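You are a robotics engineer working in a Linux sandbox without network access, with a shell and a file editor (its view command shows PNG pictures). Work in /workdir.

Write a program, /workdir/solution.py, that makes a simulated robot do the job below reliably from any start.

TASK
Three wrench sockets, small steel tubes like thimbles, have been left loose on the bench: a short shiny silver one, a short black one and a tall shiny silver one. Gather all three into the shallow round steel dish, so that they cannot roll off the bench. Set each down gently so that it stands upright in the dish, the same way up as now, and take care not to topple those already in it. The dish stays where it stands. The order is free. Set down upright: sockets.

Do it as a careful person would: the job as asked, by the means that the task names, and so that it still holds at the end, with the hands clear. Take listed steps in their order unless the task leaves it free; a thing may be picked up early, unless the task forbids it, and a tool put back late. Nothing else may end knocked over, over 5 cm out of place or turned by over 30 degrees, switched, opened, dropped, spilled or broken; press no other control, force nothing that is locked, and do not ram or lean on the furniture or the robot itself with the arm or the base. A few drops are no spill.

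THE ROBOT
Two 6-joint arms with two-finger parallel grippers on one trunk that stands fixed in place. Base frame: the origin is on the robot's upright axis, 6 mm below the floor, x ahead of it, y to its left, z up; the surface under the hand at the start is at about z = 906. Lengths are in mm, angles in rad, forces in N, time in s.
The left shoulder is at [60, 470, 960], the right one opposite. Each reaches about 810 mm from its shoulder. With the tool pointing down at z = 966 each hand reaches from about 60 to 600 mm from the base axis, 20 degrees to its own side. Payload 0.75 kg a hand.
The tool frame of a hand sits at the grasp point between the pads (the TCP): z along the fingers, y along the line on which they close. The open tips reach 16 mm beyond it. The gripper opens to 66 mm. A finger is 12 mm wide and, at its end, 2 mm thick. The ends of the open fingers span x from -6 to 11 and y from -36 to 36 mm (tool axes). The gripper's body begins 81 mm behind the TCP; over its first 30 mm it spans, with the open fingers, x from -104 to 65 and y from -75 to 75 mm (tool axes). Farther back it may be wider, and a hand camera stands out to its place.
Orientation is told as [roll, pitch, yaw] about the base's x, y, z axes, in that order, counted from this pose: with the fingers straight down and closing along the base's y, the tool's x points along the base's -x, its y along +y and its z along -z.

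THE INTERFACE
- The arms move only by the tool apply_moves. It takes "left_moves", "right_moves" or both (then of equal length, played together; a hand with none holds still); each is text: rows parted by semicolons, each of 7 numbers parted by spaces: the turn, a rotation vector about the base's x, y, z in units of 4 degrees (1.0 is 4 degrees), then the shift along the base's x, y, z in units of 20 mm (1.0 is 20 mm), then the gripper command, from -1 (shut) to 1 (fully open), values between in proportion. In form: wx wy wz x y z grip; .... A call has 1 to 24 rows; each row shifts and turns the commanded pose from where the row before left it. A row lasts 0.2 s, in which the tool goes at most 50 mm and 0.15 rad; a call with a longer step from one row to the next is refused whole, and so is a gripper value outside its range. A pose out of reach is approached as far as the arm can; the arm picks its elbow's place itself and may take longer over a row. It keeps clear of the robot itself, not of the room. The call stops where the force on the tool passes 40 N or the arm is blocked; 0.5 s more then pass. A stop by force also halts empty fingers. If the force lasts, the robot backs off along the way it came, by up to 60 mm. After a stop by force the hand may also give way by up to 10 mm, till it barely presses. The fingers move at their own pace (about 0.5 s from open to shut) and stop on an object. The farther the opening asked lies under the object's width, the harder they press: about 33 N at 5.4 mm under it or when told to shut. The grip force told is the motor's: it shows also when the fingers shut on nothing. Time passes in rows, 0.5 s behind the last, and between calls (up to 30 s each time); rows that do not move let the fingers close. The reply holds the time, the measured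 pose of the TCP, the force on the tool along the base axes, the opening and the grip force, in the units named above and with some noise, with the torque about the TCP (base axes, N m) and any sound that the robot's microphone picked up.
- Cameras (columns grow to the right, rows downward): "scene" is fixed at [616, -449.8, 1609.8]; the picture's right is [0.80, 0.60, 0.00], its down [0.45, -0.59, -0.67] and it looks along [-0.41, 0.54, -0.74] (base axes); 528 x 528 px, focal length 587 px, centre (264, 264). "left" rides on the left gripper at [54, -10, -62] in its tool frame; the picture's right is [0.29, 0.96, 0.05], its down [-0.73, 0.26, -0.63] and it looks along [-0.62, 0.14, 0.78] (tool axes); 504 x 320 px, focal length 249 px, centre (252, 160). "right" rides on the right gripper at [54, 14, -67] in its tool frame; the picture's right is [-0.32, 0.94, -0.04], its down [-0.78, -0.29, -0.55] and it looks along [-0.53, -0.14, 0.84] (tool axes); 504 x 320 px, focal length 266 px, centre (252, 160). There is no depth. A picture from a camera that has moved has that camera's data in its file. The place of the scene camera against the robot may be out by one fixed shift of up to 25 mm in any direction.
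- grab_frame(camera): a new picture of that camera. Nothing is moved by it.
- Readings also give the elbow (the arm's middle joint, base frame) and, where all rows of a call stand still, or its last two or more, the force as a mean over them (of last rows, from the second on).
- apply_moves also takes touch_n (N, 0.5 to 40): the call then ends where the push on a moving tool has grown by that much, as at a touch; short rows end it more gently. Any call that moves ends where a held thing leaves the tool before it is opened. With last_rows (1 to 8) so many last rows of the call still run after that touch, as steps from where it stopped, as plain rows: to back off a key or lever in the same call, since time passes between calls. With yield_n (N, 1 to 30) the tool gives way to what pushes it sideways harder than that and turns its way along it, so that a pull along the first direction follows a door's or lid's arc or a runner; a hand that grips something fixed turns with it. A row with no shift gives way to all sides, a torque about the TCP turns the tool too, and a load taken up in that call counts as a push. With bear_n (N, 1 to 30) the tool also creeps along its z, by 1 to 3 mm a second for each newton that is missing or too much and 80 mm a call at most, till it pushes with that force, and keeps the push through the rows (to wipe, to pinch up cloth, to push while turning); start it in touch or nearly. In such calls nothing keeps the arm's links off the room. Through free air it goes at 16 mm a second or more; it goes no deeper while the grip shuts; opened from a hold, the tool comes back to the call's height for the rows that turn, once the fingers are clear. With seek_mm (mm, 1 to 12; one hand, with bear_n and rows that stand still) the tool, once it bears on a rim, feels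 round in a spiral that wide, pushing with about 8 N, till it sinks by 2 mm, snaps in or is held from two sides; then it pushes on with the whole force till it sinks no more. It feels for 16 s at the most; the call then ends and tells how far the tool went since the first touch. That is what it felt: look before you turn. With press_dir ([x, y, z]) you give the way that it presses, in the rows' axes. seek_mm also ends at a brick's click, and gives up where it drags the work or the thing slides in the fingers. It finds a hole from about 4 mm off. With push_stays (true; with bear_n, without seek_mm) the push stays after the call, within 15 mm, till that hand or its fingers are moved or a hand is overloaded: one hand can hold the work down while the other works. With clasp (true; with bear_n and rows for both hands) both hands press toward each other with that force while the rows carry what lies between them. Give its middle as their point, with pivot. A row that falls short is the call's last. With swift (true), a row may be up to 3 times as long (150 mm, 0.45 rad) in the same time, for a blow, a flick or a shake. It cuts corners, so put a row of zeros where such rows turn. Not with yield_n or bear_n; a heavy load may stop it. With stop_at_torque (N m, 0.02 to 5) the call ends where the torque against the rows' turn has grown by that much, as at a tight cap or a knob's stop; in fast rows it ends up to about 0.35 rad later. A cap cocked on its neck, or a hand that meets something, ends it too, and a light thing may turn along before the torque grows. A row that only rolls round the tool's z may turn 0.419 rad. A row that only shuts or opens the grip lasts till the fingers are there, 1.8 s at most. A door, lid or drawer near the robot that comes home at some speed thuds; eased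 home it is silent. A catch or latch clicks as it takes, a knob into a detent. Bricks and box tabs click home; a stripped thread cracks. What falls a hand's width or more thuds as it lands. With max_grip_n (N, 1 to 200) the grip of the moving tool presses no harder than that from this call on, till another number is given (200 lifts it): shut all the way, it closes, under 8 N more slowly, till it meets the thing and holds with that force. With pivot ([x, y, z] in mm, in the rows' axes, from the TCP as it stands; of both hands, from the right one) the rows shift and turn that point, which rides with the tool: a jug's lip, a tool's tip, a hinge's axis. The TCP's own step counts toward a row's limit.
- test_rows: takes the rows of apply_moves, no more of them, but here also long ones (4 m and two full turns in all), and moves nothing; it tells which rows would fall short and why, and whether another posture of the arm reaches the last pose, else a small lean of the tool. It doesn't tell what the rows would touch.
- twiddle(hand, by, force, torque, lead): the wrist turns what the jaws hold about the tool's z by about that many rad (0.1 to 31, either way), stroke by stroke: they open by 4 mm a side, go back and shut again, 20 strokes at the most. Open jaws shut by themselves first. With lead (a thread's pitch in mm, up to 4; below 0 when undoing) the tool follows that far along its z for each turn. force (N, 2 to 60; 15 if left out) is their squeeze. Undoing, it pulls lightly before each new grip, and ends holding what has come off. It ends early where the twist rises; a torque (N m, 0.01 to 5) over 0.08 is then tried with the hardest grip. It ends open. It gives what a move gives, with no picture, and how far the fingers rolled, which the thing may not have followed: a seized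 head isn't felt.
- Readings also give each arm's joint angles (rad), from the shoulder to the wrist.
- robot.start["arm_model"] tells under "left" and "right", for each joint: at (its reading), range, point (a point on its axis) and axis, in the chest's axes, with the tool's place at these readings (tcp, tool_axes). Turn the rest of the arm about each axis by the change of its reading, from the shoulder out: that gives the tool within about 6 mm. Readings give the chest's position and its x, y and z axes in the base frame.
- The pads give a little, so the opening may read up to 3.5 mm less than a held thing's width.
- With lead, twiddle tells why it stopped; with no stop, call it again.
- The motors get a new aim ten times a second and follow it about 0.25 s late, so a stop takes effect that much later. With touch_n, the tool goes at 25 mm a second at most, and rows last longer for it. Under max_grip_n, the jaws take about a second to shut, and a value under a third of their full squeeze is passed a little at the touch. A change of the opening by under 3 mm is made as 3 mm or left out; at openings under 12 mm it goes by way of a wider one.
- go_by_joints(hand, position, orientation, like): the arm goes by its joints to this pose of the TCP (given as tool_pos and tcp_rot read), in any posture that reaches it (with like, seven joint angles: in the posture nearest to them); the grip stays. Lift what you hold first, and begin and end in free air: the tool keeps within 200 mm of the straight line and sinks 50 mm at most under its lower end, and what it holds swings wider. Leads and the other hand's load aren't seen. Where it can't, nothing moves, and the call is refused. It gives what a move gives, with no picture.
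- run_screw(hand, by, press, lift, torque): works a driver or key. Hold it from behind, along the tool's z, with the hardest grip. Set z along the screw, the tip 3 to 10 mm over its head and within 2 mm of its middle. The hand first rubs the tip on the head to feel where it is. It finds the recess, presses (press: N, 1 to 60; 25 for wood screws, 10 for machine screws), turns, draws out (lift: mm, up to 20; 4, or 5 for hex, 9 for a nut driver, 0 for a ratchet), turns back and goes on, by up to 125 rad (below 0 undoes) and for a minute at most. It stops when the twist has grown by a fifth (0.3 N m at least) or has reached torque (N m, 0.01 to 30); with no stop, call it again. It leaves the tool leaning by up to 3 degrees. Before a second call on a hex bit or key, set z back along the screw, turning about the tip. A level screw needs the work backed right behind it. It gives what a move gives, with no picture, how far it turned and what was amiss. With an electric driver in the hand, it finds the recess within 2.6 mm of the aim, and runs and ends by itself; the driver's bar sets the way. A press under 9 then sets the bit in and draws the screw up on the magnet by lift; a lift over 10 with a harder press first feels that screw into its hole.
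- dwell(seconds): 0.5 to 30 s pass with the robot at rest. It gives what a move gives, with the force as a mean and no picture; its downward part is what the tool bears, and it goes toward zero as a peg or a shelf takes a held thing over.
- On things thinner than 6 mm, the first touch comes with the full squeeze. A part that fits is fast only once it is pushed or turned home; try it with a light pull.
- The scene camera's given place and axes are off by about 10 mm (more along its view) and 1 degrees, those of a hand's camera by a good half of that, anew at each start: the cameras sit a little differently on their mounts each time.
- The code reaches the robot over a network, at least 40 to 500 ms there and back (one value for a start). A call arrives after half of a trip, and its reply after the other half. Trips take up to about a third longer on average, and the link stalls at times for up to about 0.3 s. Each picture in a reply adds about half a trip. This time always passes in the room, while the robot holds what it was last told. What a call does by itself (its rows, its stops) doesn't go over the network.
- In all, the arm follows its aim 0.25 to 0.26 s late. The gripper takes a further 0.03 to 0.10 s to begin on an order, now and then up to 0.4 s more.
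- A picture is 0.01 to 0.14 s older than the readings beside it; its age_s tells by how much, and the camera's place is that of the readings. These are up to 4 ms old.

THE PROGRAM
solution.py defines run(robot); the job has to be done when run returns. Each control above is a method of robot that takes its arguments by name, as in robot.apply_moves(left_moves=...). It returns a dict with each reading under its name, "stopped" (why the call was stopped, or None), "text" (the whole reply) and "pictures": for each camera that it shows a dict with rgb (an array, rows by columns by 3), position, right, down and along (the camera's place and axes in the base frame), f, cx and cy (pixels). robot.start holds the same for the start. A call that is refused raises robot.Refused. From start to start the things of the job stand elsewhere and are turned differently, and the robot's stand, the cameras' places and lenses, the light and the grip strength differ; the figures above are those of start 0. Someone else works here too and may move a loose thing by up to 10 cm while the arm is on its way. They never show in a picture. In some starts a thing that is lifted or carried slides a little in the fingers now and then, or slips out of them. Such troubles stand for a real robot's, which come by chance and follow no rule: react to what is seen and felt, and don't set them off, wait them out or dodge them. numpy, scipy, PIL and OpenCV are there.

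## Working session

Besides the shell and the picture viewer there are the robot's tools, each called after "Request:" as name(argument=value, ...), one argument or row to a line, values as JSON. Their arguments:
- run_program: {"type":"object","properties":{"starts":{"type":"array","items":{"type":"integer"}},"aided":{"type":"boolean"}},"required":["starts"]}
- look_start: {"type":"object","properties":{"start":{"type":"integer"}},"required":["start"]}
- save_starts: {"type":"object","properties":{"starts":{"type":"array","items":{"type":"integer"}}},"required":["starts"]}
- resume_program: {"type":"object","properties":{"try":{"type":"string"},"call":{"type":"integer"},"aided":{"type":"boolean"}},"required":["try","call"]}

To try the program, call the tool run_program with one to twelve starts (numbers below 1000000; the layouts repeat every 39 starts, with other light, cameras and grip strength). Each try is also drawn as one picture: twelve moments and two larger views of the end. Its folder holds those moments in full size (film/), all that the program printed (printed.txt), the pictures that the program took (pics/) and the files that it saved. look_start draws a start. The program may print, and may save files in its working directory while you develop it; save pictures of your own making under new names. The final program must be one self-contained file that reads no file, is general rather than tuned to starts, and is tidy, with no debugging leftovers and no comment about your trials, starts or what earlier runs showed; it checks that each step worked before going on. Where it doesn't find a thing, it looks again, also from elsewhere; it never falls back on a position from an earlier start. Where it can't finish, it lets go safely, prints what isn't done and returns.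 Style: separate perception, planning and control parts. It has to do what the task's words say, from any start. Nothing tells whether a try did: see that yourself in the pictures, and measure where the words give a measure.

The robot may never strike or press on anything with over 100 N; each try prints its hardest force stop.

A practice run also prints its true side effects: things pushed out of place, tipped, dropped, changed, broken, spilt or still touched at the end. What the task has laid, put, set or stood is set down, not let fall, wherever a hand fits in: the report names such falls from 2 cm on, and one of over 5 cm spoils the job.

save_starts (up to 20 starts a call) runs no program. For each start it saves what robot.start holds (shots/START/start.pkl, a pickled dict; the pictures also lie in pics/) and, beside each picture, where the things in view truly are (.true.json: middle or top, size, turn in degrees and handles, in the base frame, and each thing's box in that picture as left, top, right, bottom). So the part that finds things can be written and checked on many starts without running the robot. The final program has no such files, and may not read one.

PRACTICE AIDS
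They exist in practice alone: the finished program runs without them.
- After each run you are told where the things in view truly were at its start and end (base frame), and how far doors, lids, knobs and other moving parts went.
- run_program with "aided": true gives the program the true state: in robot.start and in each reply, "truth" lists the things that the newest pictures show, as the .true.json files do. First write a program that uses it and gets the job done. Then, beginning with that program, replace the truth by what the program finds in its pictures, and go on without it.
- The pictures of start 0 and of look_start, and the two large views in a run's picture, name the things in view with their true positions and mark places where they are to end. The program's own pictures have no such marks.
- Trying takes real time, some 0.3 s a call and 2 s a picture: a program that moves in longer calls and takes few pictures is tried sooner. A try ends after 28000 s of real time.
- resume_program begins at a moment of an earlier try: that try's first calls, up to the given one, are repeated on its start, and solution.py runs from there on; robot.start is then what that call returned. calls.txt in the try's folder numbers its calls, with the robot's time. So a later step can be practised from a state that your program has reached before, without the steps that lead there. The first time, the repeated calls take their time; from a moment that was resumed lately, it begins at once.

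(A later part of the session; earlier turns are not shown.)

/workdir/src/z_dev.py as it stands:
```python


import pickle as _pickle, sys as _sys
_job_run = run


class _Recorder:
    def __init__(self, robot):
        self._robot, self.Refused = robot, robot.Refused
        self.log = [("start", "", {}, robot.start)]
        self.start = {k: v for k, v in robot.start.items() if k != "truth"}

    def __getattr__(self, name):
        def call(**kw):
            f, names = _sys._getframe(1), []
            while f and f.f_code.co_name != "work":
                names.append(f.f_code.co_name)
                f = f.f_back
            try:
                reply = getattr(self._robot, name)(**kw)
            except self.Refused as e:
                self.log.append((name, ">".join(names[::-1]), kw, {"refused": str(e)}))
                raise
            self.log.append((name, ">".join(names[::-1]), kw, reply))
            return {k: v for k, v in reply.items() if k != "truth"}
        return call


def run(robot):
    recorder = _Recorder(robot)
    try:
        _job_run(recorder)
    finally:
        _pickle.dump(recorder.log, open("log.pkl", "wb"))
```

Request:
run_program(
  starts=[40,42,45,49,50,51,55,56],
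  aided=true,
)

```text
start 40: the program ran to its end; ended at 142 s after 102 calls; force stops 0; side effects: deep socket tipped; picture: runs/009_start40/film.png
truly, at the start (base frame, mm): 21 mm socket middle [411.0, 109.0, 919.0], turned -162.0 degrees; parts dish middle [536.0, 71.0, 917.0], turned -7.0 degrees; 22 mm impact socket middle [408.0, -20.0, 919.0], turned 176.0 degrees; 24 mm deep socket middle [365.0, 35.0, 933.0], turned -98.0 degrees
truly, at the end (base frame, mm): 21 mm socket middle [331.0, 156.0, 919.0], turned -152.0 degrees; parts dish middle [540.0, 63.0, 917.0], turned -8.0 degrees; 22 mm impact socket middle [405.0, -22.0, 919.0], turned 176.0 degrees; 24 mm deep socket middle [555.0, 44.0, 922.0], turned -160.0 degrees; rubber mallet middle [496.0, -606.0, 930.0], turned -60.0 degrees
truly, parts that move: bulb test button slides from 0 (shut) to 4 (open) mm: -0 at the start, -0 to -0 on the way, -0 at the end; vent button slides from 0 (shut) to 4 (open) mm: -0 at the start, -0 to -0 on the way, -0 at the end
short 2 [  0.   0. -29.] 0
tall  1 [ 13. -42. -58.] 86
black 0 [  1.   1. -32.] 0

start 42: the program ran to its end; ended at 147 s after 108 calls; force stops 0; side effects: impact socket tipped; deep socket tipped; picture: runs/009_start42/film.png
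truly, at the start (base frame, mm): 21 mm socket middle [490.0, 291.0, 918.0], turned -63.0 degrees; parts dish middle [578.0, 109.0, 917.0], turned -164.0 degrees; 22 mm impact socket middle [420.0, -33.0, 918.0], turned 106.0 degrees; 24 mm deep socket middle [384.0, 158.0, 933.0], turned -148.0 degrees
truly, at the end (base frame, mm): 21 mm socket middle [488.0, 294.0, 918.0], turned -63.0 degrees; parts dish middle [578.0, 110.0, 917.0], turned -165.0 degrees; 22 mm impact socket middle [596.0, 128.0, 921.0], turned -93.0 degrees; 24 mm deep socket middle [419.0, 107.0, 918.0], turned -147.0 degrees
truly, parts that move: spark button slides from 0 (shut) to 4 (open) mm: -0 at the start, -0 to -0 on the way, -0 at the end; blast button slides from 0 (shut) to 4 (open) mm: -0 at the start, -0 to -0 on the way, -0 at the end
short 2 [  0.   0. -31.] 0
black 1 [ 48. -12. -54.] 85
tall  0 [ 28. -58. -48.] 87

start 45: the program ran to its end; ended at 142 s after 94 calls; force stops 0; side effects: impact socket tipped; picture: runs/009_start45/film.png
truly, at the start (base frame, mm): 21 mm socket middle [477.0, 210.0, 914.0], turned 2.0 degrees; parts dish middle [520.0, 46.0, 913.0], turned -79.0 degrees; 22 mm impact socket middle [470.0, -101.0, 914.0], turned -80.0 degrees; 24 mm deep socket middle [368.0, 185.0, 929.0], turned -111.0 degrees
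truly, at the end (base frame, mm): 21 mm socket middle [477.0, 213.0, 914.0], turned 3.0 degrees; parts dish middle [519.0, 45.0, 913.0], turned -79.0 degrees; 22 mm impact socket middle [539.0, 58.0, 918.0], turned -80.0 degrees; 24 mm deep socket middle [344.0, 186.0, 929.0], turned -119.0 degrees
short 2 [  0.   1. -30.] 0
black 1 [ 59.  61. -46.] 180
tall  0 [-15.  -3. -27.] 0

start 49: the program ran to its end; ended at 219 s after 122 calls; force stops 0; side effects: impact socket tipped; deep socket tipped; picture: runs/009_start49/film.png
truly, at the start (base frame, mm): 21 mm socket middle [463.0, 241.0, 916.0], turned -58.0 degrees; parts dish middle [555.0, 102.0, 915.0], turned 166.0 degrees; 22 mm impact socket middle [579.0, -43.0, 916.0], turned 44.0 degrees; 24 mm deep socket middle [419.0, 82.0, 931.0], turned -77.0 degrees
truly, at the end (base frame, mm): 21 mm socket middle [459.0, 246.0, 916.0], turned -58.0 degrees; parts dish middle [554.0, 101.0, 915.0], turned 166.0 degrees; 22 mm impact socket middle [623.0, -9.0, 915.0], turned 165.0 degrees; 24 mm deep socket middle [563.0, 79.0, 920.0], turned -87.0 degrees
truly, parts that move: vent button slides from 0 (shut) to 4 (open) mm: -0 at the start, -0 to -0 on the way, -0 at the end
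short 2 [ -1.   1. -27.] 0
tall  1 [ 48.   0. -61.] 86
the black socket is not where it was
black 0 [ 46.  26. -40.] 82

start 50: the program ran to its end; ended at 150 s after 115 calls; force stops 0; side effects: impact socket tipped; mm socket tipped; picture: runs/009_start50/film.png
truly, at the start (base frame, mm): 21 mm socket middle [591.0, 160.0, 924.0], turned 97.0 degrees; parts dish middle [506.0, 53.0, 923.0], turned -109.0 degrees; 22 mm impact socket middle [474.0, -127.0, 924.0], turned 126.0 degrees; 24 mm deep socket middle [369.0, 82.0, 939.0], turned 170.0 degrees; tool battery middle [669.0, -189.0, 939.0], turned -119.0 degrees
truly, at the end (base frame, mm): 21 mm socket middle [616.0, 184.0, 923.0], turned 137.0 degrees; parts dish middle [505.0, 53.0, 923.0], turned -109.0 degrees; 22 mm impact socket middle [502.0, 68.0, 928.0], turned 102.0 degrees; 24 mm deep socket middle [372.0, 77.0, 939.0], turned 174.0 degrees
short 2 [ 24.  24. -35.] 82
black 1 [ 42.  60. -47.] 180
tall  0 [ -8.   0. -46.] 0

start 51: the program ran to its end; ended at 191 s after 113 calls; force stops 0; side effects: impact socket tipped; picture: runs/009_start51/film.png
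truly, at the start (base frame, mm): 21 mm socket middle [474.0, 175.0, 926.0], turned -7.0 degrees; parts dish middle [390.0, -6.0, 924.0], turned 59.0 degrees; 22 mm impact socket middle [538.0, -139.0, 926.0], turned 146.0 degrees; 24 mm deep socket middle [416.0, 139.0, 940.0], turned -94.0 degrees; tool battery middle [648.0, -142.0, 940.0], turned -88.0 degrees
truly, at the end (base frame, mm): 21 mm socket middle [472.0, 162.0, 926.0], turned -33.0 degrees; parts dish middle [390.0, -6.0, 924.0], turned 59.0 degrees; 22 mm impact socket middle [406.0, 17.0, 928.0], turned 151.0 degrees; 24 mm deep socket middle [415.0, 139.0, 940.0], turned -94.0 degrees
truly, parts that move: vent button slides from 0 (shut) to 4 (open) mm: -0 at the start, -0 to -0 on the way, -0 at the end; bulb test button slides from 0 (shut) to 4 (open) mm: -0 at the start, -0 to -0 on the way, -0 at the end
the black socket is not where it was
tall  2 [ -2.   0. -34.] 0
black 1 [ -9.  24. -55.] 85
short 0 [ -3. -10. -40.] 0

start 55: the program ran to its end; ended at 166 s after 105 calls; force stops 0; side effects: impact socket tipped; picture: runs/009_start55/film.png
truly, at the start (base frame, mm): 21 mm socket middle [405.0, 125.0, 917.0], turned -100.0 degrees; parts dish middle [493.0, -77.0, 916.0], turned 81.0 degrees; 22 mm impact socket middle [560.0, -208.0, 917.0], turned 103.0 degrees; 24 mm deep socket middle [349.0, -80.0, 931.0], turned 175.0 degrees; tool battery middle [676.0, -297.0, 931.0], turned -110.0 degrees; tool battery middle [696.0, -146.0, 931.0], turned -93.0 degrees
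truly, at the end (base frame, mm): 21 mm socket middle [412.0, 132.0, 917.0], turned -111.0 degrees; parts dish middle [493.0, -77.0, 916.0], turned 81.0 degrees; 22 mm impact socket middle [598.0, -203.0, 916.0], turned 127.0 degrees; 24 mm deep socket middle [482.0, -57.0, 936.0], turned 171.0 degrees; 68 mm wheel bearing middle [660.0, 580.0, 910.0], turned 8.0 degrees
truly, parts that move: vent button slides from 0 (shut) to 4 (open) mm: -0 at the start, -0 to -0 on the way, -0 at the end
short 2 [  5.   7. -34.] 0
tall  1 [  8.   7. -41.] 0
black 0 [ 36.  10. -34.] 83

start 56: the program crashed; ended at 125 s after 73 calls; force stops 0; side effects: none; picture: runs/009_start56/film.png
truly, at the start (base frame, mm): 21 mm socket middle [457.0, 112.0, 922.0], turned 61.0 degrees; parts dish middle [471.0, -49.0, 921.0], turned -165.0 degrees; 22 mm impact socket middle [580.0, -247.0, 922.0], turned 137.0 degrees; 24 mm deep socket middle [361.0, -19.0, 937.0], turned 26.0 degrees; tool battery middle [652.0, -125.0, 937.0], turned -53.0 degrees
truly, at the end (base frame, mm): 21 mm socket middle [459.0, 113.0, 922.0], turned 61.0 degrees; parts dish middle [471.0, -48.0, 921.0], turned -166.0 degrees; 22 mm impact socket middle [593.0, -186.0, 922.0], turned 136.0 degrees; 24 mm deep socket middle [446.0, -14.0, 941.0], turned -9.0 degrees; tool battery middle [708.0, -249.0, 937.0], turned -121.0 degrees; tool battery middle [652.0, -125.0, 937.0], turned -53.0 degrees; radiator cap middle [683.0, 66.0, 912.0], turned -85.0 degrees; 68 mm wheel bearing middle [651.0, 581.0, 916.0], turned -92.0 degrees
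truly, parts that move: vent button slides from 0 (shut) to 4 (open) mm: -0 at the start, -0 to -0 on the way, -0 at the end; spark button slides from 0 (shut) to 4 (open) mm: -0 at the start, -0 to -0 on the way, -0 at the end; blast button slides from 0 (shut) to 4 (open) mm: -0 at the start, -0 to -0 on the way, -0 at the end
short 2 [  1.   1. -35.] 0
tall  1 [  1.  21. -51.] 0
the black socket is not where it was
Traceback (most recent call last):
  File "solution.py", line 1216, in run
    _job_run(recorder)
    ~~~~~~~~^^^^^^^^^^
  File "solution.py", line 1233, in _job_run
    t = job.plan([k for k in todo if k in job.bench.sockets]); arm = job.use(t.hand); job.pick(arm, t)
  File "solution.py", line 1047, in plan
    shared_spots(kinematics)).next_transfer(waiting)[1]
                              ~~~~~~~~~~~~~^^^^^^^^^
  File "solution.py", line 774, in next_transfer
    if cost < best[0] and steps[0][0] < TOO_COSTLY:
                          ~~~~~^^^
IndexError: list index out of range
```

```bash
cd /workdir && ls && ls src tmp && cat build.sh && wc -l src/*.py && cat src/p0_head.py src/p0b_things.py src/p1_view.py
```

```text
build.sh
pics
runs
shots
solution.py
src
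start0
tmp
src:
p0_head.py
p0b_things.py
p1_view.py
p2_find.py
p3_bench.py
p4_plan.py
p5_arm.py
p6_job.py
z_dev.py

tmp:
a.py
data.py
ev.py
ev2.py
exp_drop.py
explib.py
fing.py
fing2.py
h.png
kin.py
lag2.py
lg.py
m0.png
m1.png
mo.py
mont.py
pics.py
pl.py
reach.py
replay.py
slide.py
slips.py
stops.py
sysid.py
tr.py
v.png
z.png
#!/bin/sh
cd /workdir
if [ "$1" = dev ]; then cat $(LC_ALL=C ls src/p*.py) src/z_dev.py > solution.py; else cat $(LC_ALL=C ls src/p*.py) > solution.py; fi
python3 -c "import ast;exec(compile(open('solution.py').read(),'s','exec'))" && wc -l solution.py
   45 src/p0_head.py
   82 src/p0b_things.py
  151 src/p1_view.py
  185 src/p2_find.py
   47 src/p3_bench.py
  278 src/p4_plan.py
  185 src/p5_arm.py
  211 src/p6_job.py
   34 src/z_dev.py
 1218 total
"""Gather three wrench sockets into the steel dish and leave them standing upright.

Lengths are in mm, angles in rad, forces in N; positions are in the base frame.
"""

import functools
import itertools
from dataclasses import dataclass, field, replace

import cv2
import numpy as np
from scipy.spatial.transform import Rotation

UP = np.array([0.0, 0.0, 1.0])
TOOL_DOWN = np.diag([-1.0, 1.0, -1.0])
HANDS = ("left", "right")
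FULL_OPENING = 66.0
ROUGH_BENCH_HEIGHT = 903.0
WORK_AREA = (220.0, -480.0, 720.0, 480.0)


def unit(v):
    return v / np.maximum(np.linalg.norm(v, axis=-1, keepdims=True), 1e-9)


def spokes(count):
    """Level unit vectors, evenly spread round the circle."""
    angles = np.arange(count) * 2 * np.pi / count
    return np.stack([np.cos(angles), np.sin(angles), 0 * angles], axis=-1)


def level_distance(a, b):
    return np.linalg.norm((a - b)[..., :2], axis=-1)


def tool_pose(reading, hand):
    turn = Rotation.from_euler("xyz", reading[hand + "_tcp_rot"]).as_matrix()
    return np.array(reading[hand + "_tool_pos"], float), turn @ TOOL_DOWN


def finger_section(opening, z):
    """Bounds (x_low, x_high, y_inner, y_outer) of the +y finger at the tool's z."""
    back = 16.0 - z
    return (-1.3 - 0.358 * back, 8.4 + 0.203 * back,
            opening / 2 + 0.098 * back, opening / 2 + 2.2 + 0.435 * back)


@dataclass(frozen=True)
class Kind:
    """Nominal shape of a socket: a tube, open at the top, on a narrower foot."""
    name: str
    shiny: bool
    height: float
    radius: float
    bore: float
    foot: float
    grip_depth: float


SHORT_SILVER = Kind("short silver socket", True, 34.3, 16.2, 11.15, 13.5, 12.0)
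BLACK = Kind("black socket", False, 34.7, 16.5, 12.2, 14.0, 12.0)
TALL_SILVER = Kind("tall silver socket", True, 64.0, 18.2, 12.65, 15.5, 20.0)
KINDS = (SHORT_SILVER, BLACK, TALL_SILVER)


@dataclass
class Socket:
    kind: Kind
    top: np.ndarray
    axis: np.ndarray = field(default_factory=UP.copy)
    score: float = 0.0

    @property
    def base(self):
        return self.top - self.kind.height * self.axis

    @property
    def middle(self):
        return (self.top + self.base) / 2

    @property
    def upright(self):
        return self.axis[2] > 0.9

    def hull(self):
        """Points on the socket's wall, from end to end."""
        out = Rotation.align_vectors([self.axis], [UP])[0].apply(spokes(12))
        return (np.linspace(self.base, self.top, 3)[:, None] + self.kind.radius * out).reshape(-1, 3)

    def distance(self, points):
        offset = points - self.middle
        along = offset @ self.axis
        across = np.sqrt(np.maximum((offset ** 2).sum(axis=-1) - along ** 2, 0)) - self.kind.radius
        beyond = abs(along) - self.kind.height / 2
        return (np.hypot(np.maximum(across, 0), np.maximum(beyond, 0))
                + np.minimum(np.maximum(across, beyond), 0))


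@dataclass
class Dish:
    """A flat floor of the given radius with a flared wall; base is its middle on the bench."""
    base: np.ndarray
    radius: float
    score: float = 0.0

    @property
    def floor(self):
        return self.base + 0.078 * self.radius * UP

    @property
    def rim(self):
        return self.base + 0.546 * self.radius * UP

    @property
    def rim_radius(self):
        return 1.275 * self.radius

    def distance(self, points):
        """From each point to the dish's wall."""
        out = level_distance(points, self.base) - self.radius
        up = points[..., 2] - self.floor[2]
        run, rise = self.rim_radius - self.radius, self.rim[2] - self.floor[2]
        share = np.clip((out * run + up * rise) / (run ** 2 + rise ** 2), 0, 1)
        return np.hypot(out - share * run, up - share * rise) - 3.0

    def covers(self, point):
        return level_distance(point, self.base) < self.radius


# -------------------------------------------------------------------------- perception

def camera_pose(picture):
    axes = np.stack([picture[name] for name in ("right", "down", "along")], axis=1)
    return np.array(picture["position"], float), axes


class View:
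    """A picture, as log brightness, with the pose of its camera."""

    def __init__(self, picture, position, axes):
        self.position, self.axes = position, axes
        self.focal = picture["f"]
        self.middle = np.array([picture["cx"], picture["cy"]]) - 0.5
        self.rgb = picture["rgb"]
        grey = np.asarray(picture["rgb"], np.float32).mean(axis=2)
        self.tone = np.log(cv2.GaussianBlur(grey, (0, 0), 0.6) + 12.0)

    def project(self, points):
        local = (points - self.position) @ self.axes
        return self.focal * local[..., :2] / np.maximum(local[..., 2:], 1.0) + self.middle

    def at_pixels(self, pixels):
        """The tone at these pixels; NaN outside the picture and where it is hidden."""
        count = pixels.size // 2
        flat = np.zeros((count // 512 + 1, 512, 2), np.float32)
        flat.reshape(-1, 2)[:count] = pixels.reshape(-1, 2)
        tones = cv2.remap(self.tone, flat, None, cv2.INTER_LINEAR, borderValue=np.nan)
        return tones.ravel()[:count].reshape(pixels.shape[:-1])

    def at(self, points):
        return self.at_pixels(self.project(points))

    def pixel_size(self, point):
        return (point - self.position) @ self.axes[:, 2] / self.focal

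    def slide_to(self, point, z):
        """The point at height z on the line of sight through the given one."""
        ray = point - self.position
        return self.position + ray * (z - self.position[2]) / ray[2]

    def hide(self, corners, margin=3):
        """Blank what the convex body with these corners covers."""
        hull = cv2.convexHull(np.round(self.project(corners)).astype(np.int32))
        mask = np.zeros(self.tone.shape, np.uint8)
        cv2.fillConvexPoly(mask, hull, 1)
        cv2.polylines(mask, [hull], True, 1, 2 * margin)
        self.tone = np.where(mask, np.float32(np.nan), self.tone)

    def edges(self, points, tangents):
        """Pixels and pixel normals of an outline given by points and tangents."""
        pixels = self.project(points)
        along = unit(self.project(points + 0.1 * tangents) - pixels)
        return pixels, np.stack([-along[..., 1], along[..., 0]], axis=-1)


def fit_outline(view, outline, guess, spread, reaches, polarity=1.0, contrast=0.12):
    """Adjust parameters until outline(parameters) -> (pixels, normals) lies on edges.

    Polarity is +1 where the tone rises along the normal, -1 where it falls and 0 for
    either. Spread is how far each parameter is expected to be off, and reaches are the
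    search widths in pixels, pass by pass. Gives the parameters and, for each outline
    point, 1 if it lies on an edge, 0 if not and NaN if it is hidden.
    """
    guess, spread = np.array(guess, float), np.array(spread, float)
    polarity = np.reshape(polarity, (-1, 1))
    scaled = np.zeros(len(guess))
    for reach in reaches:
        pixels, normals = outline(guess + scaled * spread)
        offsets = np.arange(-reach, reach + 0.01, 0.25)
        lines = pixels[:, None] + offsets[:, None] * normals[:, None]
        rise = (np.exp(view.at_pixels(lines + normals[:, None]) / 2)
                - np.exp(view.at_pixels(lines - normals[:, None]) / 2)) / 5
        rise = np.where(polarity == 0, np.abs(rise), polarity * rise)
        visible = np.isfinite(rise[:, len(offsets) // 2])
        rise = np.nan_to_num(rise) * (1 - 0.4 * (offsets / reach) ** 2)
        wanted = offsets[rise.argmax(axis=1)]
        found = rise.max(axis=1) > contrast
        slopes = np.stack([((outline(guess + (scaled + 0.01 * e) * spread)[0] - pixels)
                            * normals).sum(axis=1) / 0.01 for e in np.eye(len(guess))], axis=1)
        step = np.zeros(len(guess))
        for tolerance in np.geomspace(reach, max(reach / 5, 0.6), 4):
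            weighted = slopes.T * found / (1 + ((wanted - slopes @ step) / tolerance) ** 2)
            step = np.linalg.solve(weighted @ slopes + np.eye(len(guess)),
                                   weighted @ wanted - scaled)
        scaled += step
    on_edge = found & (np.abs(wanted - slopes @ step) < 1.5)
    return guess + scaled * spread, np.where(visible, on_edge, np.nan)


def finger_outline(opening):
    """Points and tangents of the fingers' outline as a hand camera sees it (tool frame)."""
    low, high, inner, outer = finger_section(opening, 16)
    low_back, high_back, inner_back, outer_back = finger_section(opening, -20)
    lines = [((high_back, outer_back, -20), (high, outer, 16), 14),
             ((high, inner, 16), (low, inner, 16), 8),
             ((low, inner, 16), (low_back, inner_back, -20), 14)]
    points, tangents = [], []
    for side, (start, end, count) in itertools.product((-1, 1), lines):
        start, end = np.array([start, end]) * [1, side, 1]
        points.append(start + np.linspace(0.12, 0.88, count)[:, None] * (end - start))
        tangents.append(np.tile(side * unit(end - start), (count, 1)))
    return np.concatenate(points), np.concatenate(tangents)


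class HandCamera:
    """A hand's camera, with its pose on the tool measured from the fingers that it sees."""

    def __init__(self, picture, tcp, tool):
        position, axes = camera_pose(picture)
        self.told_position, self.told_axes = (position - tcp) @ tool, tool.T @ axes
        self.position, self.axes, self.quality = self.told_position, self.told_axes, 0.0

    def calibrate(self, picture, opening):
        view = View(picture, self.told_position, self.told_axes)
        points, tangents = finger_outline(opening)

        def outline(error):
            view.position = self.told_position + self.told_axes @ error[:3]
            view.axes = self.told_axes @ Rotation.from_rotvec(error[3:]).as_matrix()
            return view.edges(points, tangents)

        normals = outline(np.zeros(6))[1]
        shifts = np.mgrid[-15:15.1:1.5, -15:15.1:1.5, -27:27.1:3].reshape(3, -1).T
        pixels = view.project(points - (shifts @ self.told_axes.T)[:, None])
        rise = view.at_pixels(pixels + 4 * normals) - view.at_pixels(pixels - 4 * normals)
        best = shifts[np.clip(np.nan_to_num(rise), -0.6, 0.6).mean(axis=1).argmax()]
        error, on_edge = fit_outline(view, outline, [*best, 0, 0, 0],
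                                     [4, 4, 6, 0.006, 0.006, 0.008], (9, 6, 3, 3))
        quality = np.nan_to_num(on_edge).mean()
        if quality > self.quality:
            outline(error)
            self.position, self.axes, self.quality = view.position, view.axes, quality

    def read_tool_pose(self, picture):
        """The tool's pose as the motors read it when the picture was taken."""
        position, axes = camera_pose(picture)
        tool = axes @ self.told_axes.T
        return position - tool @ self.told_position, tool

    def view(self, picture, tcp, tool, opening):
        """The picture as taken from this tool pose, with the fingers blanked."""
        view = View(picture, tcp + tool @ self.position, tool @ self.axes)
        for side in (-1, 1):
            corners = [(x, side * y, z) for z in (16, -55)
                       for x in finger_section(opening, z)[:2]
                       for y in finger_section(opening, z)[2:]]
            view.hide(tcp + np.array(corners) @ tool.T, margin=2)
        return view
```

```bash
cd /workdir && cat src/p2_find.py src/p3_bench.py
```

```text
def grid(area, z, cell):
    """Points at height z that cover the area (x_low, y_low, x_high, y_high)."""
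    xy = np.mgrid[area[0]:area[2]:cell, area[1]:area[3]:cell].reshape(2, -1).T
    return np.column_stack([xy, np.full(len(xy), z)])


def around(point, reach):
    return point[0] - reach, point[1] - reach, point[0] + reach, point[1] + reach


def peaks(points, scores, apart, count):
    """Indices of the best scoring points that lie apart from each other."""
    order, chosen = np.argsort(-scores), []
    while len(order) and len(chosen) < count:
        chosen.append(order[0])
        order = order[np.linalg.norm(points[order] - points[order[0]], axis=1) > apart]
    return chosen


def support(contrast, full, hidden=0.35):
    """Mean over the last axis of how far each contrast reaches the full one."""
    return np.nan_to_num(np.clip(contrast / full, -0.5, 1.0), nan=hidden).mean(axis=-1)


def middle_tone(tones, share=0.5):
    """The quantile of the visible tones along the last axis; NaN if there are none."""
    rank = (np.isfinite(tones).sum(axis=-1, keepdims=True) - 1) * share
    return np.take_along_axis(np.sort(tones), np.round(rank).astype(int), axis=-1)


def standing_scores(view, kind, tops):
    """How much the picture looks like an upright socket with its top at each point."""
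    out = spokes(16)
    tops = tops[:, None]
    rim = view.at(tops + (kind.bore + 1.8) * out)
    bore = view.at(tops + (kind.bore - 2.0) * out)
    core = view.at(tops + 0.4 * kind.bore * out)
    facing = ((view.position - tops) * out).sum(axis=-1, keepdims=True) > 2 * kind.radius
    border = tops + np.where(facing, kind.foot * out - kind.height * UP, kind.radius * out)
    outside = view.at(border + 4.0 * out)
    if kind.shiny:
        beside = view.at(tops + (kind.radius + 2.5) * out)
        chamfer = view.at(tops + (kind.radius - 0.5) * out)
        dull = np.nan_to_num(middle_tone(outside) - middle_tone(rim, 0.75))[:, 0]
        return (0.7 * support(rim - np.maximum(bore, core), 1.2)
                + 0.3 * support(np.maximum(abs(rim - beside), abs(rim - chamfer)), 0.35)
                - np.clip(dull - 0.2, 0.0, 0.5))
    bench = middle_tone(outside, 0.7)
    wall = view.at((border + tops) / 2)
    outline = support(outside - view.at(border - 2.5 * out), 0.7)
    dark = support(bench - np.maximum(np.maximum(rim, core), wall), 0.5)
    hollow = support(rim - bore, 0.4)
    return 0.6 * np.minimum(outline, dark) + 0.4 * np.minimum(hollow, dark)


def fit_mouth(view, socket, depth_spread):
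    """Refine where a socket's top is from the edge of its bore."""
    kind = socket.kind
    turn = Rotation.align_vectors([socket.axis], [UP])[0]
    out = turn.apply(spokes(56))
    tangents = np.cross(socket.axis, out)
    sight = unit(socket.top - view.position)
    steps = np.stack([out[0], tangents[0], sight])
    reach = float(np.clip(2.0 / view.pixel_size(socket.top), 1.5, 6.0))
    shift, on_edge = fit_outline(
        view, lambda s: view.edges(socket.top + s @ steps + kind.bore * out, tangents),
        [0, 0, 0], [3, 3, depth_spread], (reach, 0.6 * reach + 0.5, 2),
        contrast=0.25 if kind.shiny else 0.05)
    return replace(socket, top=socket.top + shift @ steps), np.nan_to_num(on_edge).mean()


def tallness(view, top):
    """Above 0 if a socket's wall goes on below a short one's foot, below 0 if it ends there."""
    toward = unit((view.position - top) * [1, 1, 0])
    across = np.cross(UP, toward)
    depths = np.linspace(SHORT_SILVER.height + 9, TALL_SILVER.height - 3, 8)
    front = top + 12 * toward - depths[:, None, None] * UP
    if unit(view.position - top)[2] > 0.96:
        return 0.0
    wall = view.at(front + np.linspace(-9, 9, 7)[:, None] * across)
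    left, right = (middle_tone(view.at(front + side * np.array([[22], [25], [28]]) * across))
                   for side in (-1, 1))
    busy = np.fmin(abs(wall - left), abs(wall - right)).ravel()
    steps = abs(np.diff(wall, axis=1)).ravel()
    return float(support(busy, 0.8, 0.55) + support(steps, 0.3, 0.55) - 1.1)


def standing_candidates(view, kind, area, ground=0.0):
    """Scored upright sockets of this kind in the area."""
    tops = grid(area, ground + kind.height, 1.5)
    tops = tops[np.isfinite(view.at(tops))]
    halo = view.at(tops[:, None] + (kind.bore + 1.8 if kind.shiny else kind.radius + 4) * spokes(6))
    tops = tops[(halo - view.at(tops)[:, None] > 0.4).sum(axis=1) >= 2]
    found = []
    for index in peaks(tops, standing_scores(view, kind, tops), 20, 3):
        socket, seen = fit_mouth(view, Socket(kind, tops[index]), 15)
        socket.score = (standing_scores(view, kind, socket.top[None])[0] * min(1, seen / 0.75)
                        - 0.1 * ((socket.base[2] - ground) / 22) ** 2)
        if kind.shiny:
            agreement = tallness(view, socket.top) * (1 if kind is TALL_SILVER else -1)
            socket.score += 0.5 * np.clip(agreement, -0.6, 0.0)
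        found.append(socket)
    return [socket for socket in found if socket.score > 0.6]


def find_standing(view, area=WORK_AREA, kinds=KINDS):
    """The most likely upright socket of each kind, with no mouth given to two kinds."""
    def distinct(a, b):
        return np.linalg.norm(view.slide_to(a.top, b.top[2]) - b.top) > 1.4 * b.kind.radius

    choices = [standing_candidates(view, kind, area) + [None] for kind in kinds]
    groups = [[s for s in group if s] for group in itertools.product(*choices)]
    groups = [g for g in groups if all(distinct(a, b) for a, b in itertools.combinations(g, 2))]
    best = max(groups, key=lambda group: sum(socket.score - 0.7 for socket in group))
    return {socket.kind: socket for socket in best}


def track_mouth(view, socket, reach):
    """The best match, with its score, for a socket seen from above within reach of its place."""
    kind, out = socket.kind, spokes(24)
    level = grid(around(socket.top, reach), socket.top[2], 1.0 if reach < 15 else 1.5)
    sight = unit(socket.top - view.position)
    tops = np.concatenate([level + depth * sight for depth in (0, 4, -4, 8, -8, 13, -13)])
    bore, rim, edge, beyond = (view.at(tops[:, None] + radius * out) for radius in (
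        kind.bore - 1.4, kind.bore + 1.4, kind.radius - 1.4, kind.radius + 1.4))
    if kind.shiny:
        scores = 0.7 * support(rim - bore, 0.8) + 0.3 * support(abs(beyond - edge), 0.3)
    else:
        scores = 0.5 * support(rim - bore, 0.18) + 0.5 * support(beyond - edge, 0.4)
    best = scores.argmax()
    return fit_mouth(view, replace(socket, top=tops[best], score=scores[best]), 6)[0]


def bareness(view, spots):
    """For each spot, how plain the bench looks round it: 1 is bare, NaN unseen."""
    rings = view.at(spots[:, None, None] + np.arange(4, 45, 5.0)[:, None] * spokes(16)[:, None])
    steps = abs(np.diff(rings)).reshape(len(spots), -1)
    return 1 - middle_tone(steps, 0.97)[:, 0]


def dish_outline(view, dish, count):
    """Pixels and normals of the floor's edge, then of the rim."""
    out = spokes(count)
    points = np.concatenate([dish.floor + dish.radius * out, dish.rim + dish.rim_radius * out])
    return view.edges(points, np.tile(np.cross(UP, out), (2, 1)))


def fit_dish(view, dish, slack=5.0, freedom=1.0):
    """Refine the place and size of the dish; its score is the share of its edges seen."""
    count = 72

    def moved(change):
        return Dish(dish.base + [change[0], change[1], 0], dish.radius + change[2])

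    def outline(change):
        pixels, normals = dish_outline(view, moved(change), count)
        pixels[count:] += change[3:5] + change[5] * normals[count:]
        return pixels, normals

    pixel = view.pixel_size(dish.floor)
    reach = max(slack / pixel, 3.0)
    overhead = unit(view.position - dish.floor)[2] > 0.9
    change, on_edge = fit_outline(
        view, outline, np.zeros(6), [slack, slack, 3 * freedom, *[0.5 * freedom / pixel] * 3],
        (reach, 0.6 * reach, 3, 2), np.repeat([-1.0 * overhead, 0.0], count), contrast=0.08)
    return replace(moved(change), score=support(on_edge, 1.0, hidden=0.4))


def find_dish(view, area=WORK_AREA):
    out = spokes(20)
    bases = grid(area, 0.0, 4.0)
    bases = bases[np.isfinite(view.at(bases[:, None] + 50 * spokes(4))).sum(axis=1) >= 2]
    found = []
    for radius in (53.0, 57.0, 61.0):
        dish = Dish(bases[:, None], radius)
        scores = 0
        for middle, size in ((dish.floor, dish.radius), (dish.rim, dish.rim_radius)):
            step = view.at(middle + (size - 3) * out) - view.at(middle + (size + 3) * out)
            scores = scores + support(abs(step), 0.25)
        floor = view.at(dish.floor + 0.45 * radius * out[::2])
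        scores = scores - support(abs(floor - np.roll(floor, 3, axis=1)), 0.5)
        found += [fit_dish(view, Dish(bases[i], radius)) for i in peaks(bases, scores, 10, 3)]
    return max((d for d in found if d.score > 0.55), key=lambda d: d.score, default=None)


class Bench:
    """What is known of the things on the bench. A socket that is lost or held is absent."""

    def __init__(self):
        self.dish = None
        self.sockets = {}

    def ground(self, point):
        return self.dish.floor[2] if self.dish and self.dish.covers(point) else 0.0

    def gathered(self):
        return [socket for socket in self.sockets.values()
                if socket.upright and self.dish and self.dish.covers(socket.base)]

    def waiting(self):
        done = [socket.kind for socket in self.gathered()]
        return [kind for kind in KINDS if kind not in done]

    def shift(self, sockets, offset):
        for socket in sockets:
            self.sockets[socket.kind] = replace(socket, top=socket.top + offset)

    def set_dish(self, dish):
        """Take a better measure of the dish; what stands in it goes along."""
        self.shift(self.gathered(), dish.base - self.dish.base)
        self.dish = dish

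    def settle(self, view, socket):
        """The upright socket, put on the ground along the line of sight."""
        top = view.slide_to(socket.top, self.ground(socket.top) + socket.kind.height)
        return replace(socket, top=top)

    def note(self, view, kinds, sharp_within=0.0):
        """Take in the sockets that a view shows; tells whether any stood somewhere else."""
        changed = False
        for kind, seen in find_standing(view).items():
            if kind not in kinds:
                continue
            seen, known = self.settle(view, seen), self.sockets.get(kind)
            away = level_distance(seen.top, known.top) if known else 100.0
            moved = 28 < away < 140
            if moved or (away < 140 and level_distance(seen.top, view.position) < sharp_within):
                self.sockets[kind] = seen
            changed |= moved
        return changed
```

```bash
cd /workdir && cat src/p4_plan.py
```

```text
# ---------------------------------------------------------------------------- planning

LEANS = np.radians([16, 22, 28, 33, 38, 42])
TWISTS = np.radians(np.arange(165, 60, -10)) * np.array([[1], [-1]])
SLOT_SHARE = 0.54
SLOT_COUNT = 24
RELAY_COST = 9.0
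TOO_COSTLY = 1000.0


@dataclass
class Pose:
    """A tool pose. Twist is the yaw counted from the arm's bearing, lean the pitch.

    With a twist near pi the fingers lean away from the shoulder, which lengthens the
    reach, and the hand's camera looks straight down.
    """
    position: np.ndarray
    twist: float
    lean: float
    roll: float = 0.0


@dataclass
class Transfer:
    """One pick and set-down by one hand; target is where the socket's base is to stand."""
    kind: Kind
    hand: str
    lean: float
    pick_twist: float
    place_twist: float
    target: np.ndarray
    into_dish: bool


def approach_opening(kind):
    return min(2 * kind.radius + 26, FULL_OPENING)


def release_opening(kind):
    return 2 * kind.radius + 11


def gripper_points(opening):
    """Points (tool frame) and radii of balls that stand for the fingers and the hand's body."""
    balls = []
    for side, z in itertools.product((-1, 1), (16, 4, -8, -22, -38, -55)):
        low, high, inner, outer = finger_section(opening, max(z, -45))
        balls += [(x, side * y, z, 0) for x in (low, high) for y in (inner, outer)]
    balls += [(x, y, -96, 19) for x in (-20, 12) for y in (-60, -30, 0, 30, 60)]
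    balls += [(x, y, z, 19) for x, z in ((-92, -109), (-64, -122), (-98, -128)) for y in (-10, 10)]
    balls += [(56, y, -72, 18) for y in (-14, 14)]
    balls = np.array(balls, float)
    return balls[:, :3], balls[:, 3]


class Kinematics:
    """Which tool poses an arm reaches with its elbow up."""

    def __init__(self, start, hand):
        model = start["arm_model"][hand]
        shoulder, elbow, wrist = np.array(model["point"])[[1, 3, 5]]
        self.shoulder = shoulder + start["chest position"] - ROUGH_BENCH_HEIGHT * UP
        self.upper = np.linalg.norm(elbow - shoulder)
        self.fore = np.linalg.norm(wrist - elbow)
        self.hand_length = np.linalg.norm(model["tcp"] - wrist)
        self.span = 0.962 * (self.upper + self.fore)
        self.easy_span = 0.925 * (self.upper + self.fore)
        self.twist_limit = model["range"][6][1] - 0.15

    def bearing(self, position):
        offset = position - self.shoulder
        return np.arctan2(offset[..., 1], offset[..., 0])

    def orientation(self, pose):
        angles = np.stack(np.broadcast_arrays(
            pose.roll, pose.lean, self.bearing(pose.position) + pose.twist), axis=-1)
        turns = Rotation.from_euler("xyz", angles.reshape(-1, 3)).as_matrix()
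        return turns.reshape(*angles.shape, 3) @ TOOL_DOWN

    def wrist(self, pose):
        """The wrist's place as seen from the shoulder."""
        return pose.position - self.hand_length * self.orientation(pose)[..., 2] - self.shoulder

    def posture(self, pose):
        """How far the upper arm is raised and how far the elbow is bent."""
        wrist = self.wrist(pose)
        length = np.linalg.norm(wrist, axis=-1)
        half_bend = np.arccos(np.minimum(length / (self.upper + self.fore), 1))
        return np.arcsin(wrist[..., 2] / length) + half_bend, 2 * half_bend

    def reaches(self, pose):
        tool = self.orientation(pose)
        fingers, closing = tool[..., 2], tool[..., 1]
        wrist = self.wrist(pose)
        length = np.linalg.norm(wrist, axis=-1, keepdims=True)
        bend = (self.fore ** 2 + length ** 2 - self.upper ** 2) / (2 * self.fore * length)
        slope = np.arccos(wrist[..., 2:] / length) + np.arccos(np.clip(bend, -1, 1))
        forearm = np.sin(slope) * unit(wrist * [1, 1, 0]) + np.cos(slope) * UP
        pitch = np.arccos(np.clip((forearm * fingers).sum(axis=-1), -1, 1))
        hinge = unit(np.cross(forearm, fingers))
        twist = np.arctan2((np.cross(closing, hinge) * fingers).sum(axis=-1),
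                           (hinge * closing).sum(axis=-1))
        return ((length[..., 0] < self.span) & (length[..., 0] > 200) & (abs(hinge[..., 2]) < 0.75)
                & (pitch > 0.4) & (pitch < 2.05) & (abs(twist) < self.twist_limit))

    def within_reach(self, pose, span):
        """The pose, drawn toward the shoulder till the wrist lies within the span."""
        for _ in range(3):
            wrist = self.wrist(pose)
            room = np.sqrt(span ** 2 - wrist[..., 2:] ** 2)
            excess = np.maximum(np.linalg.norm(wrist[..., :2], axis=-1, keepdims=True) - room, 0)
            pose = replace(pose, position=pose.position - excess * unit(wrist * [1, 1, 0]))
        return pose


def other_hand(hand):
    return HANDS[1 - HANDS.index(hand)]


def shared_spots(arms):
    """Places on the bench that lie near enough to both shoulders."""
    spots = grid((340, -160, 541, 161), 0.0, 20.0)
    return spots[np.all([level_distance(spots, arm.shoulder) < 690 for arm in arms.values()], 0)]


def between(start, goal, shares):
    """The poses at these shares of the straight way from start to goal."""
    return Pose(start.position + shares[:, None] * (goal.position - start.position),
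                *(a + shares * (b - a) for a, b in ((start.twist, goal.twist),
                                                    (start.lean, goal.lean),
                                                    (start.roll, goal.roll))))


def crowding(clearance, wanted=12.0):
    """The cost of passing a thing with this clearance."""
    return np.maximum(wanted - clearance, 0) ** 2 / 10 + 40.0 * (clearance < 0)


class Grips:
    """All ways for a hand to hold an upright socket at some places, with their costs.

    Cost arrays are indexed by place, lean, side of the twist and twist.
    """

    def __init__(self, arm, kind, bases, opening, lift, dish):
        tcp = (bases + (kind.height - kind.grip_depth) * UP)[:, None, None, None]
        pose = Pose(tcp, TWISTS, LEANS[:, None, None])
        points, self.radii = gripper_points(opening)
        self.points = tcp[..., None, :] + points @ np.swapaxes(arm.orientation(pose), -1, -2)
        self.dish = dish
        self.known = {}
        lifted = replace(pose, position=tcp + lift * UP)
        reached = arm.reaches(pose) & arm.reaches(lifted)
        stretch = np.maximum(np.linalg.norm(arm.wrist(lifted), axis=-1) - arm.easy_span, 0)
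        body_height = (self.points[..., 2] - self.radii)[..., self.radii > 0].min(axis=-1)
        self.own_cost = (TOO_COSTLY * ~reached + (stretch / 10) ** 2
                         + ((np.degrees(pose.lean) - 26) / 10) ** 2
                         + ((np.degrees(abs(pose.twist)) - 155) / 50) ** 2
                         + crowding(body_height, 20) + crowding(self.clearance(dish)))

    def clearance(self, thing):
        return (thing.distance(self.points) - self.radii).min(axis=-1)

    def cost(self, sockets, place=slice(None)):
        """The costs at one place or at all, with these other sockets about."""
        total = self.own_cost[place]
        for socket in sockets:
            key = (socket.kind, *socket.top)
                wanted = 12 if self.dish.covers(socket.middle) else 18
                self.known[key] = crowding(self.clearance(socket), wanted)
            total = total + self.known[key][place]
        return total


def best_grip(pick, place):
    """Cost, lean and both twists of the cheapest grip that serves a pick and a set-down."""
    total = pick.min(axis=-1) + place.min(axis=-1)
    lean, side = np.unravel_index(total.argmin(), total.shape)
    return (total[lean, side], LEANS[lean],
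            TWISTS[side, pick[lean, side].argmin()], TWISTS[side, place[lean, side].argmin()])


class Planner:
    """Chooses the order, the places in the dish, the hands and the grips.

    A socket that no hand can bring all the way is first stood where both hands reach.
    """

    def __init__(self, arms, dish, sockets, spots):
        self.arms, self.dish, self.sockets, self.spots = arms, dish, sockets, spots
        self.slots = dish.floor + SLOT_SHARE * dish.radius * spokes(SLOT_COUNT)
        self.grips = functools.cache(self.make_grips)
        self.relay = functools.cache(self.plan_relay)

    def make_grips(self, hand, kind, where):
        base = self.sockets[kind].base
        if where == "pick" and not self.dish.covers(base):
            return Grips(self.arms[hand], kind, base[None], approach_opening(kind), 25, self.dish)
        if where == "spots":
            return Grips(self.arms[hand], kind, self.spots, approach_opening(kind), 50, self.dish)
        bases = self.slots if where == "slots" else base[None]
        return Grips(self.arms[hand], kind, bases, release_opening(kind), 48, self.dish)

    def plan_relay(self, kind, taker, bystanders):
        """For each lean and side of the taker's grip, the cost and the transfer before it."""
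        giver = other_hand(taker)
        others = [self.sockets[other] for other in bystanders]
        pick = self.grips(giver, kind, "pick").cost(others, 0)
        give = self.grips(giver, kind, "spots").cost(others)
        take = self.grips(taker, kind, "spots").cost(others)
        giving = (pick.min(axis=-1) + give.min(axis=-1)).min(axis=(1, 2))
        total = (giving + self.spot_cost(kind, others))[:, None, None] + take.min(axis=-1)
        return total.min(axis=0) + RELAY_COST, total.argmin(axis=0), giver, pick, give

    def spot_cost(self, kind, others):
        """Prefers roomy spots on the way to the dish and far from the bench's front edge."""
        room = np.min([thing.distance(self.spots + 30 * UP) for thing in [self.dish, *others]], 0)
        way = (level_distance(self.spots, self.sockets[kind].middle)
               + level_distance(self.spots, self.dish.base))
        return (crowding(room - kind.radius, 30) / 4 + way / 200
                + np.maximum(400 - self.spots[:, 0], 0) / 30)

    def delivery(self, kind, slot, bystanders, in_dish):
        """Cost and first transfer of the cheapest way to get a socket to a slot."""
        others = [self.sockets[other] for other in bystanders] + in_dish
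        target = self.slots[slot]
        options = []
        for hand in HANDS:
            place = self.grips(hand, kind, "slots").cost(others, slot)
            cost, *grip = best_grip(self.grips(hand, kind, "pick").cost(others, 0), place)
            options.append((cost, Transfer(kind, hand, *grip, target, True)))
            if len(self.spots) and cost > place.min() + RELAY_COST and place.min() < TOO_COSTLY:
                costs, spots, giver, pick, give = self.relay(kind, hand, bystanders)
                costs = costs + place.min(axis=-1)
                spot = spots.flat[costs.argmin()]
                grip = best_grip(pick, give[spot])[1:]
                options.append((costs.min(), Transfer(kind, giver, *grip, self.spots[spot], False)))
        cost, transfer = min(options, key=lambda option: option[0])
        gaps = [other.distance(target + 20 * UP) - kind.radius for other in in_dish]
        return cost + sum(2 * crowding(gap, 17) for gap in gaps), transfer

    def arrangements(self, count):
        """Sets of slots for this many sockets, each about a third of a turn from the next."""
        third = SLOT_COUNT // 3
        steps = [third] if count != 2 else [third - 1, third, third + 1]
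        return {tuple((first + way * step * n) % SLOT_COUNT for n in range(count))
                for first in range(SLOT_COUNT) for way in (1, -1) for step in steps}

    def next_transfer(self, waiting):
        """Cost of the best way to bring in the waiting kinds, and the transfer it begins with."""
        best = (np.inf, None)
        staying = [socket for kind, socket in self.sockets.items() if kind not in waiting]
        for order in itertools.permutations(waiting):
            for slots in self.arrangements(len(order)):
                in_dish, steps = list(staying), []
                for n, (kind, slot) in enumerate(zip(order, slots)):
                    steps.append(self.delivery(kind, slot, frozenset(order[n + 1:]), in_dish))
                    in_dish.append(Socket(kind, self.slots[slot] + kind.height * UP))
                cost = sum(step[0] for step in steps)
                if cost < best[0] and steps[0][0] < TOO_COSTLY:
                    best = (cost, steps[0][1])
        return best


def carry_height(arm, start, goal, load, opening, things):
    """The lowest TCP height at which hand and load (tool frame) pass over all things."""
    points, radii = gripper_points(opening)
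    points, radii = np.concatenate([points, load]), np.concatenate([radii, np.zeros(len(load))])
    way = between(start, goal, np.linspace(0, 1, 40))
    swept = (way.position * [1, 1, 0])[:, None] + points @ np.swapaxes(arm.orientation(way), 1, 2)
    height = 25 - swept[..., 2].min()
    while min((thing.distance(swept + height * UP) - radii).min() for thing in things) < 15:
        height += 3
    return height
```

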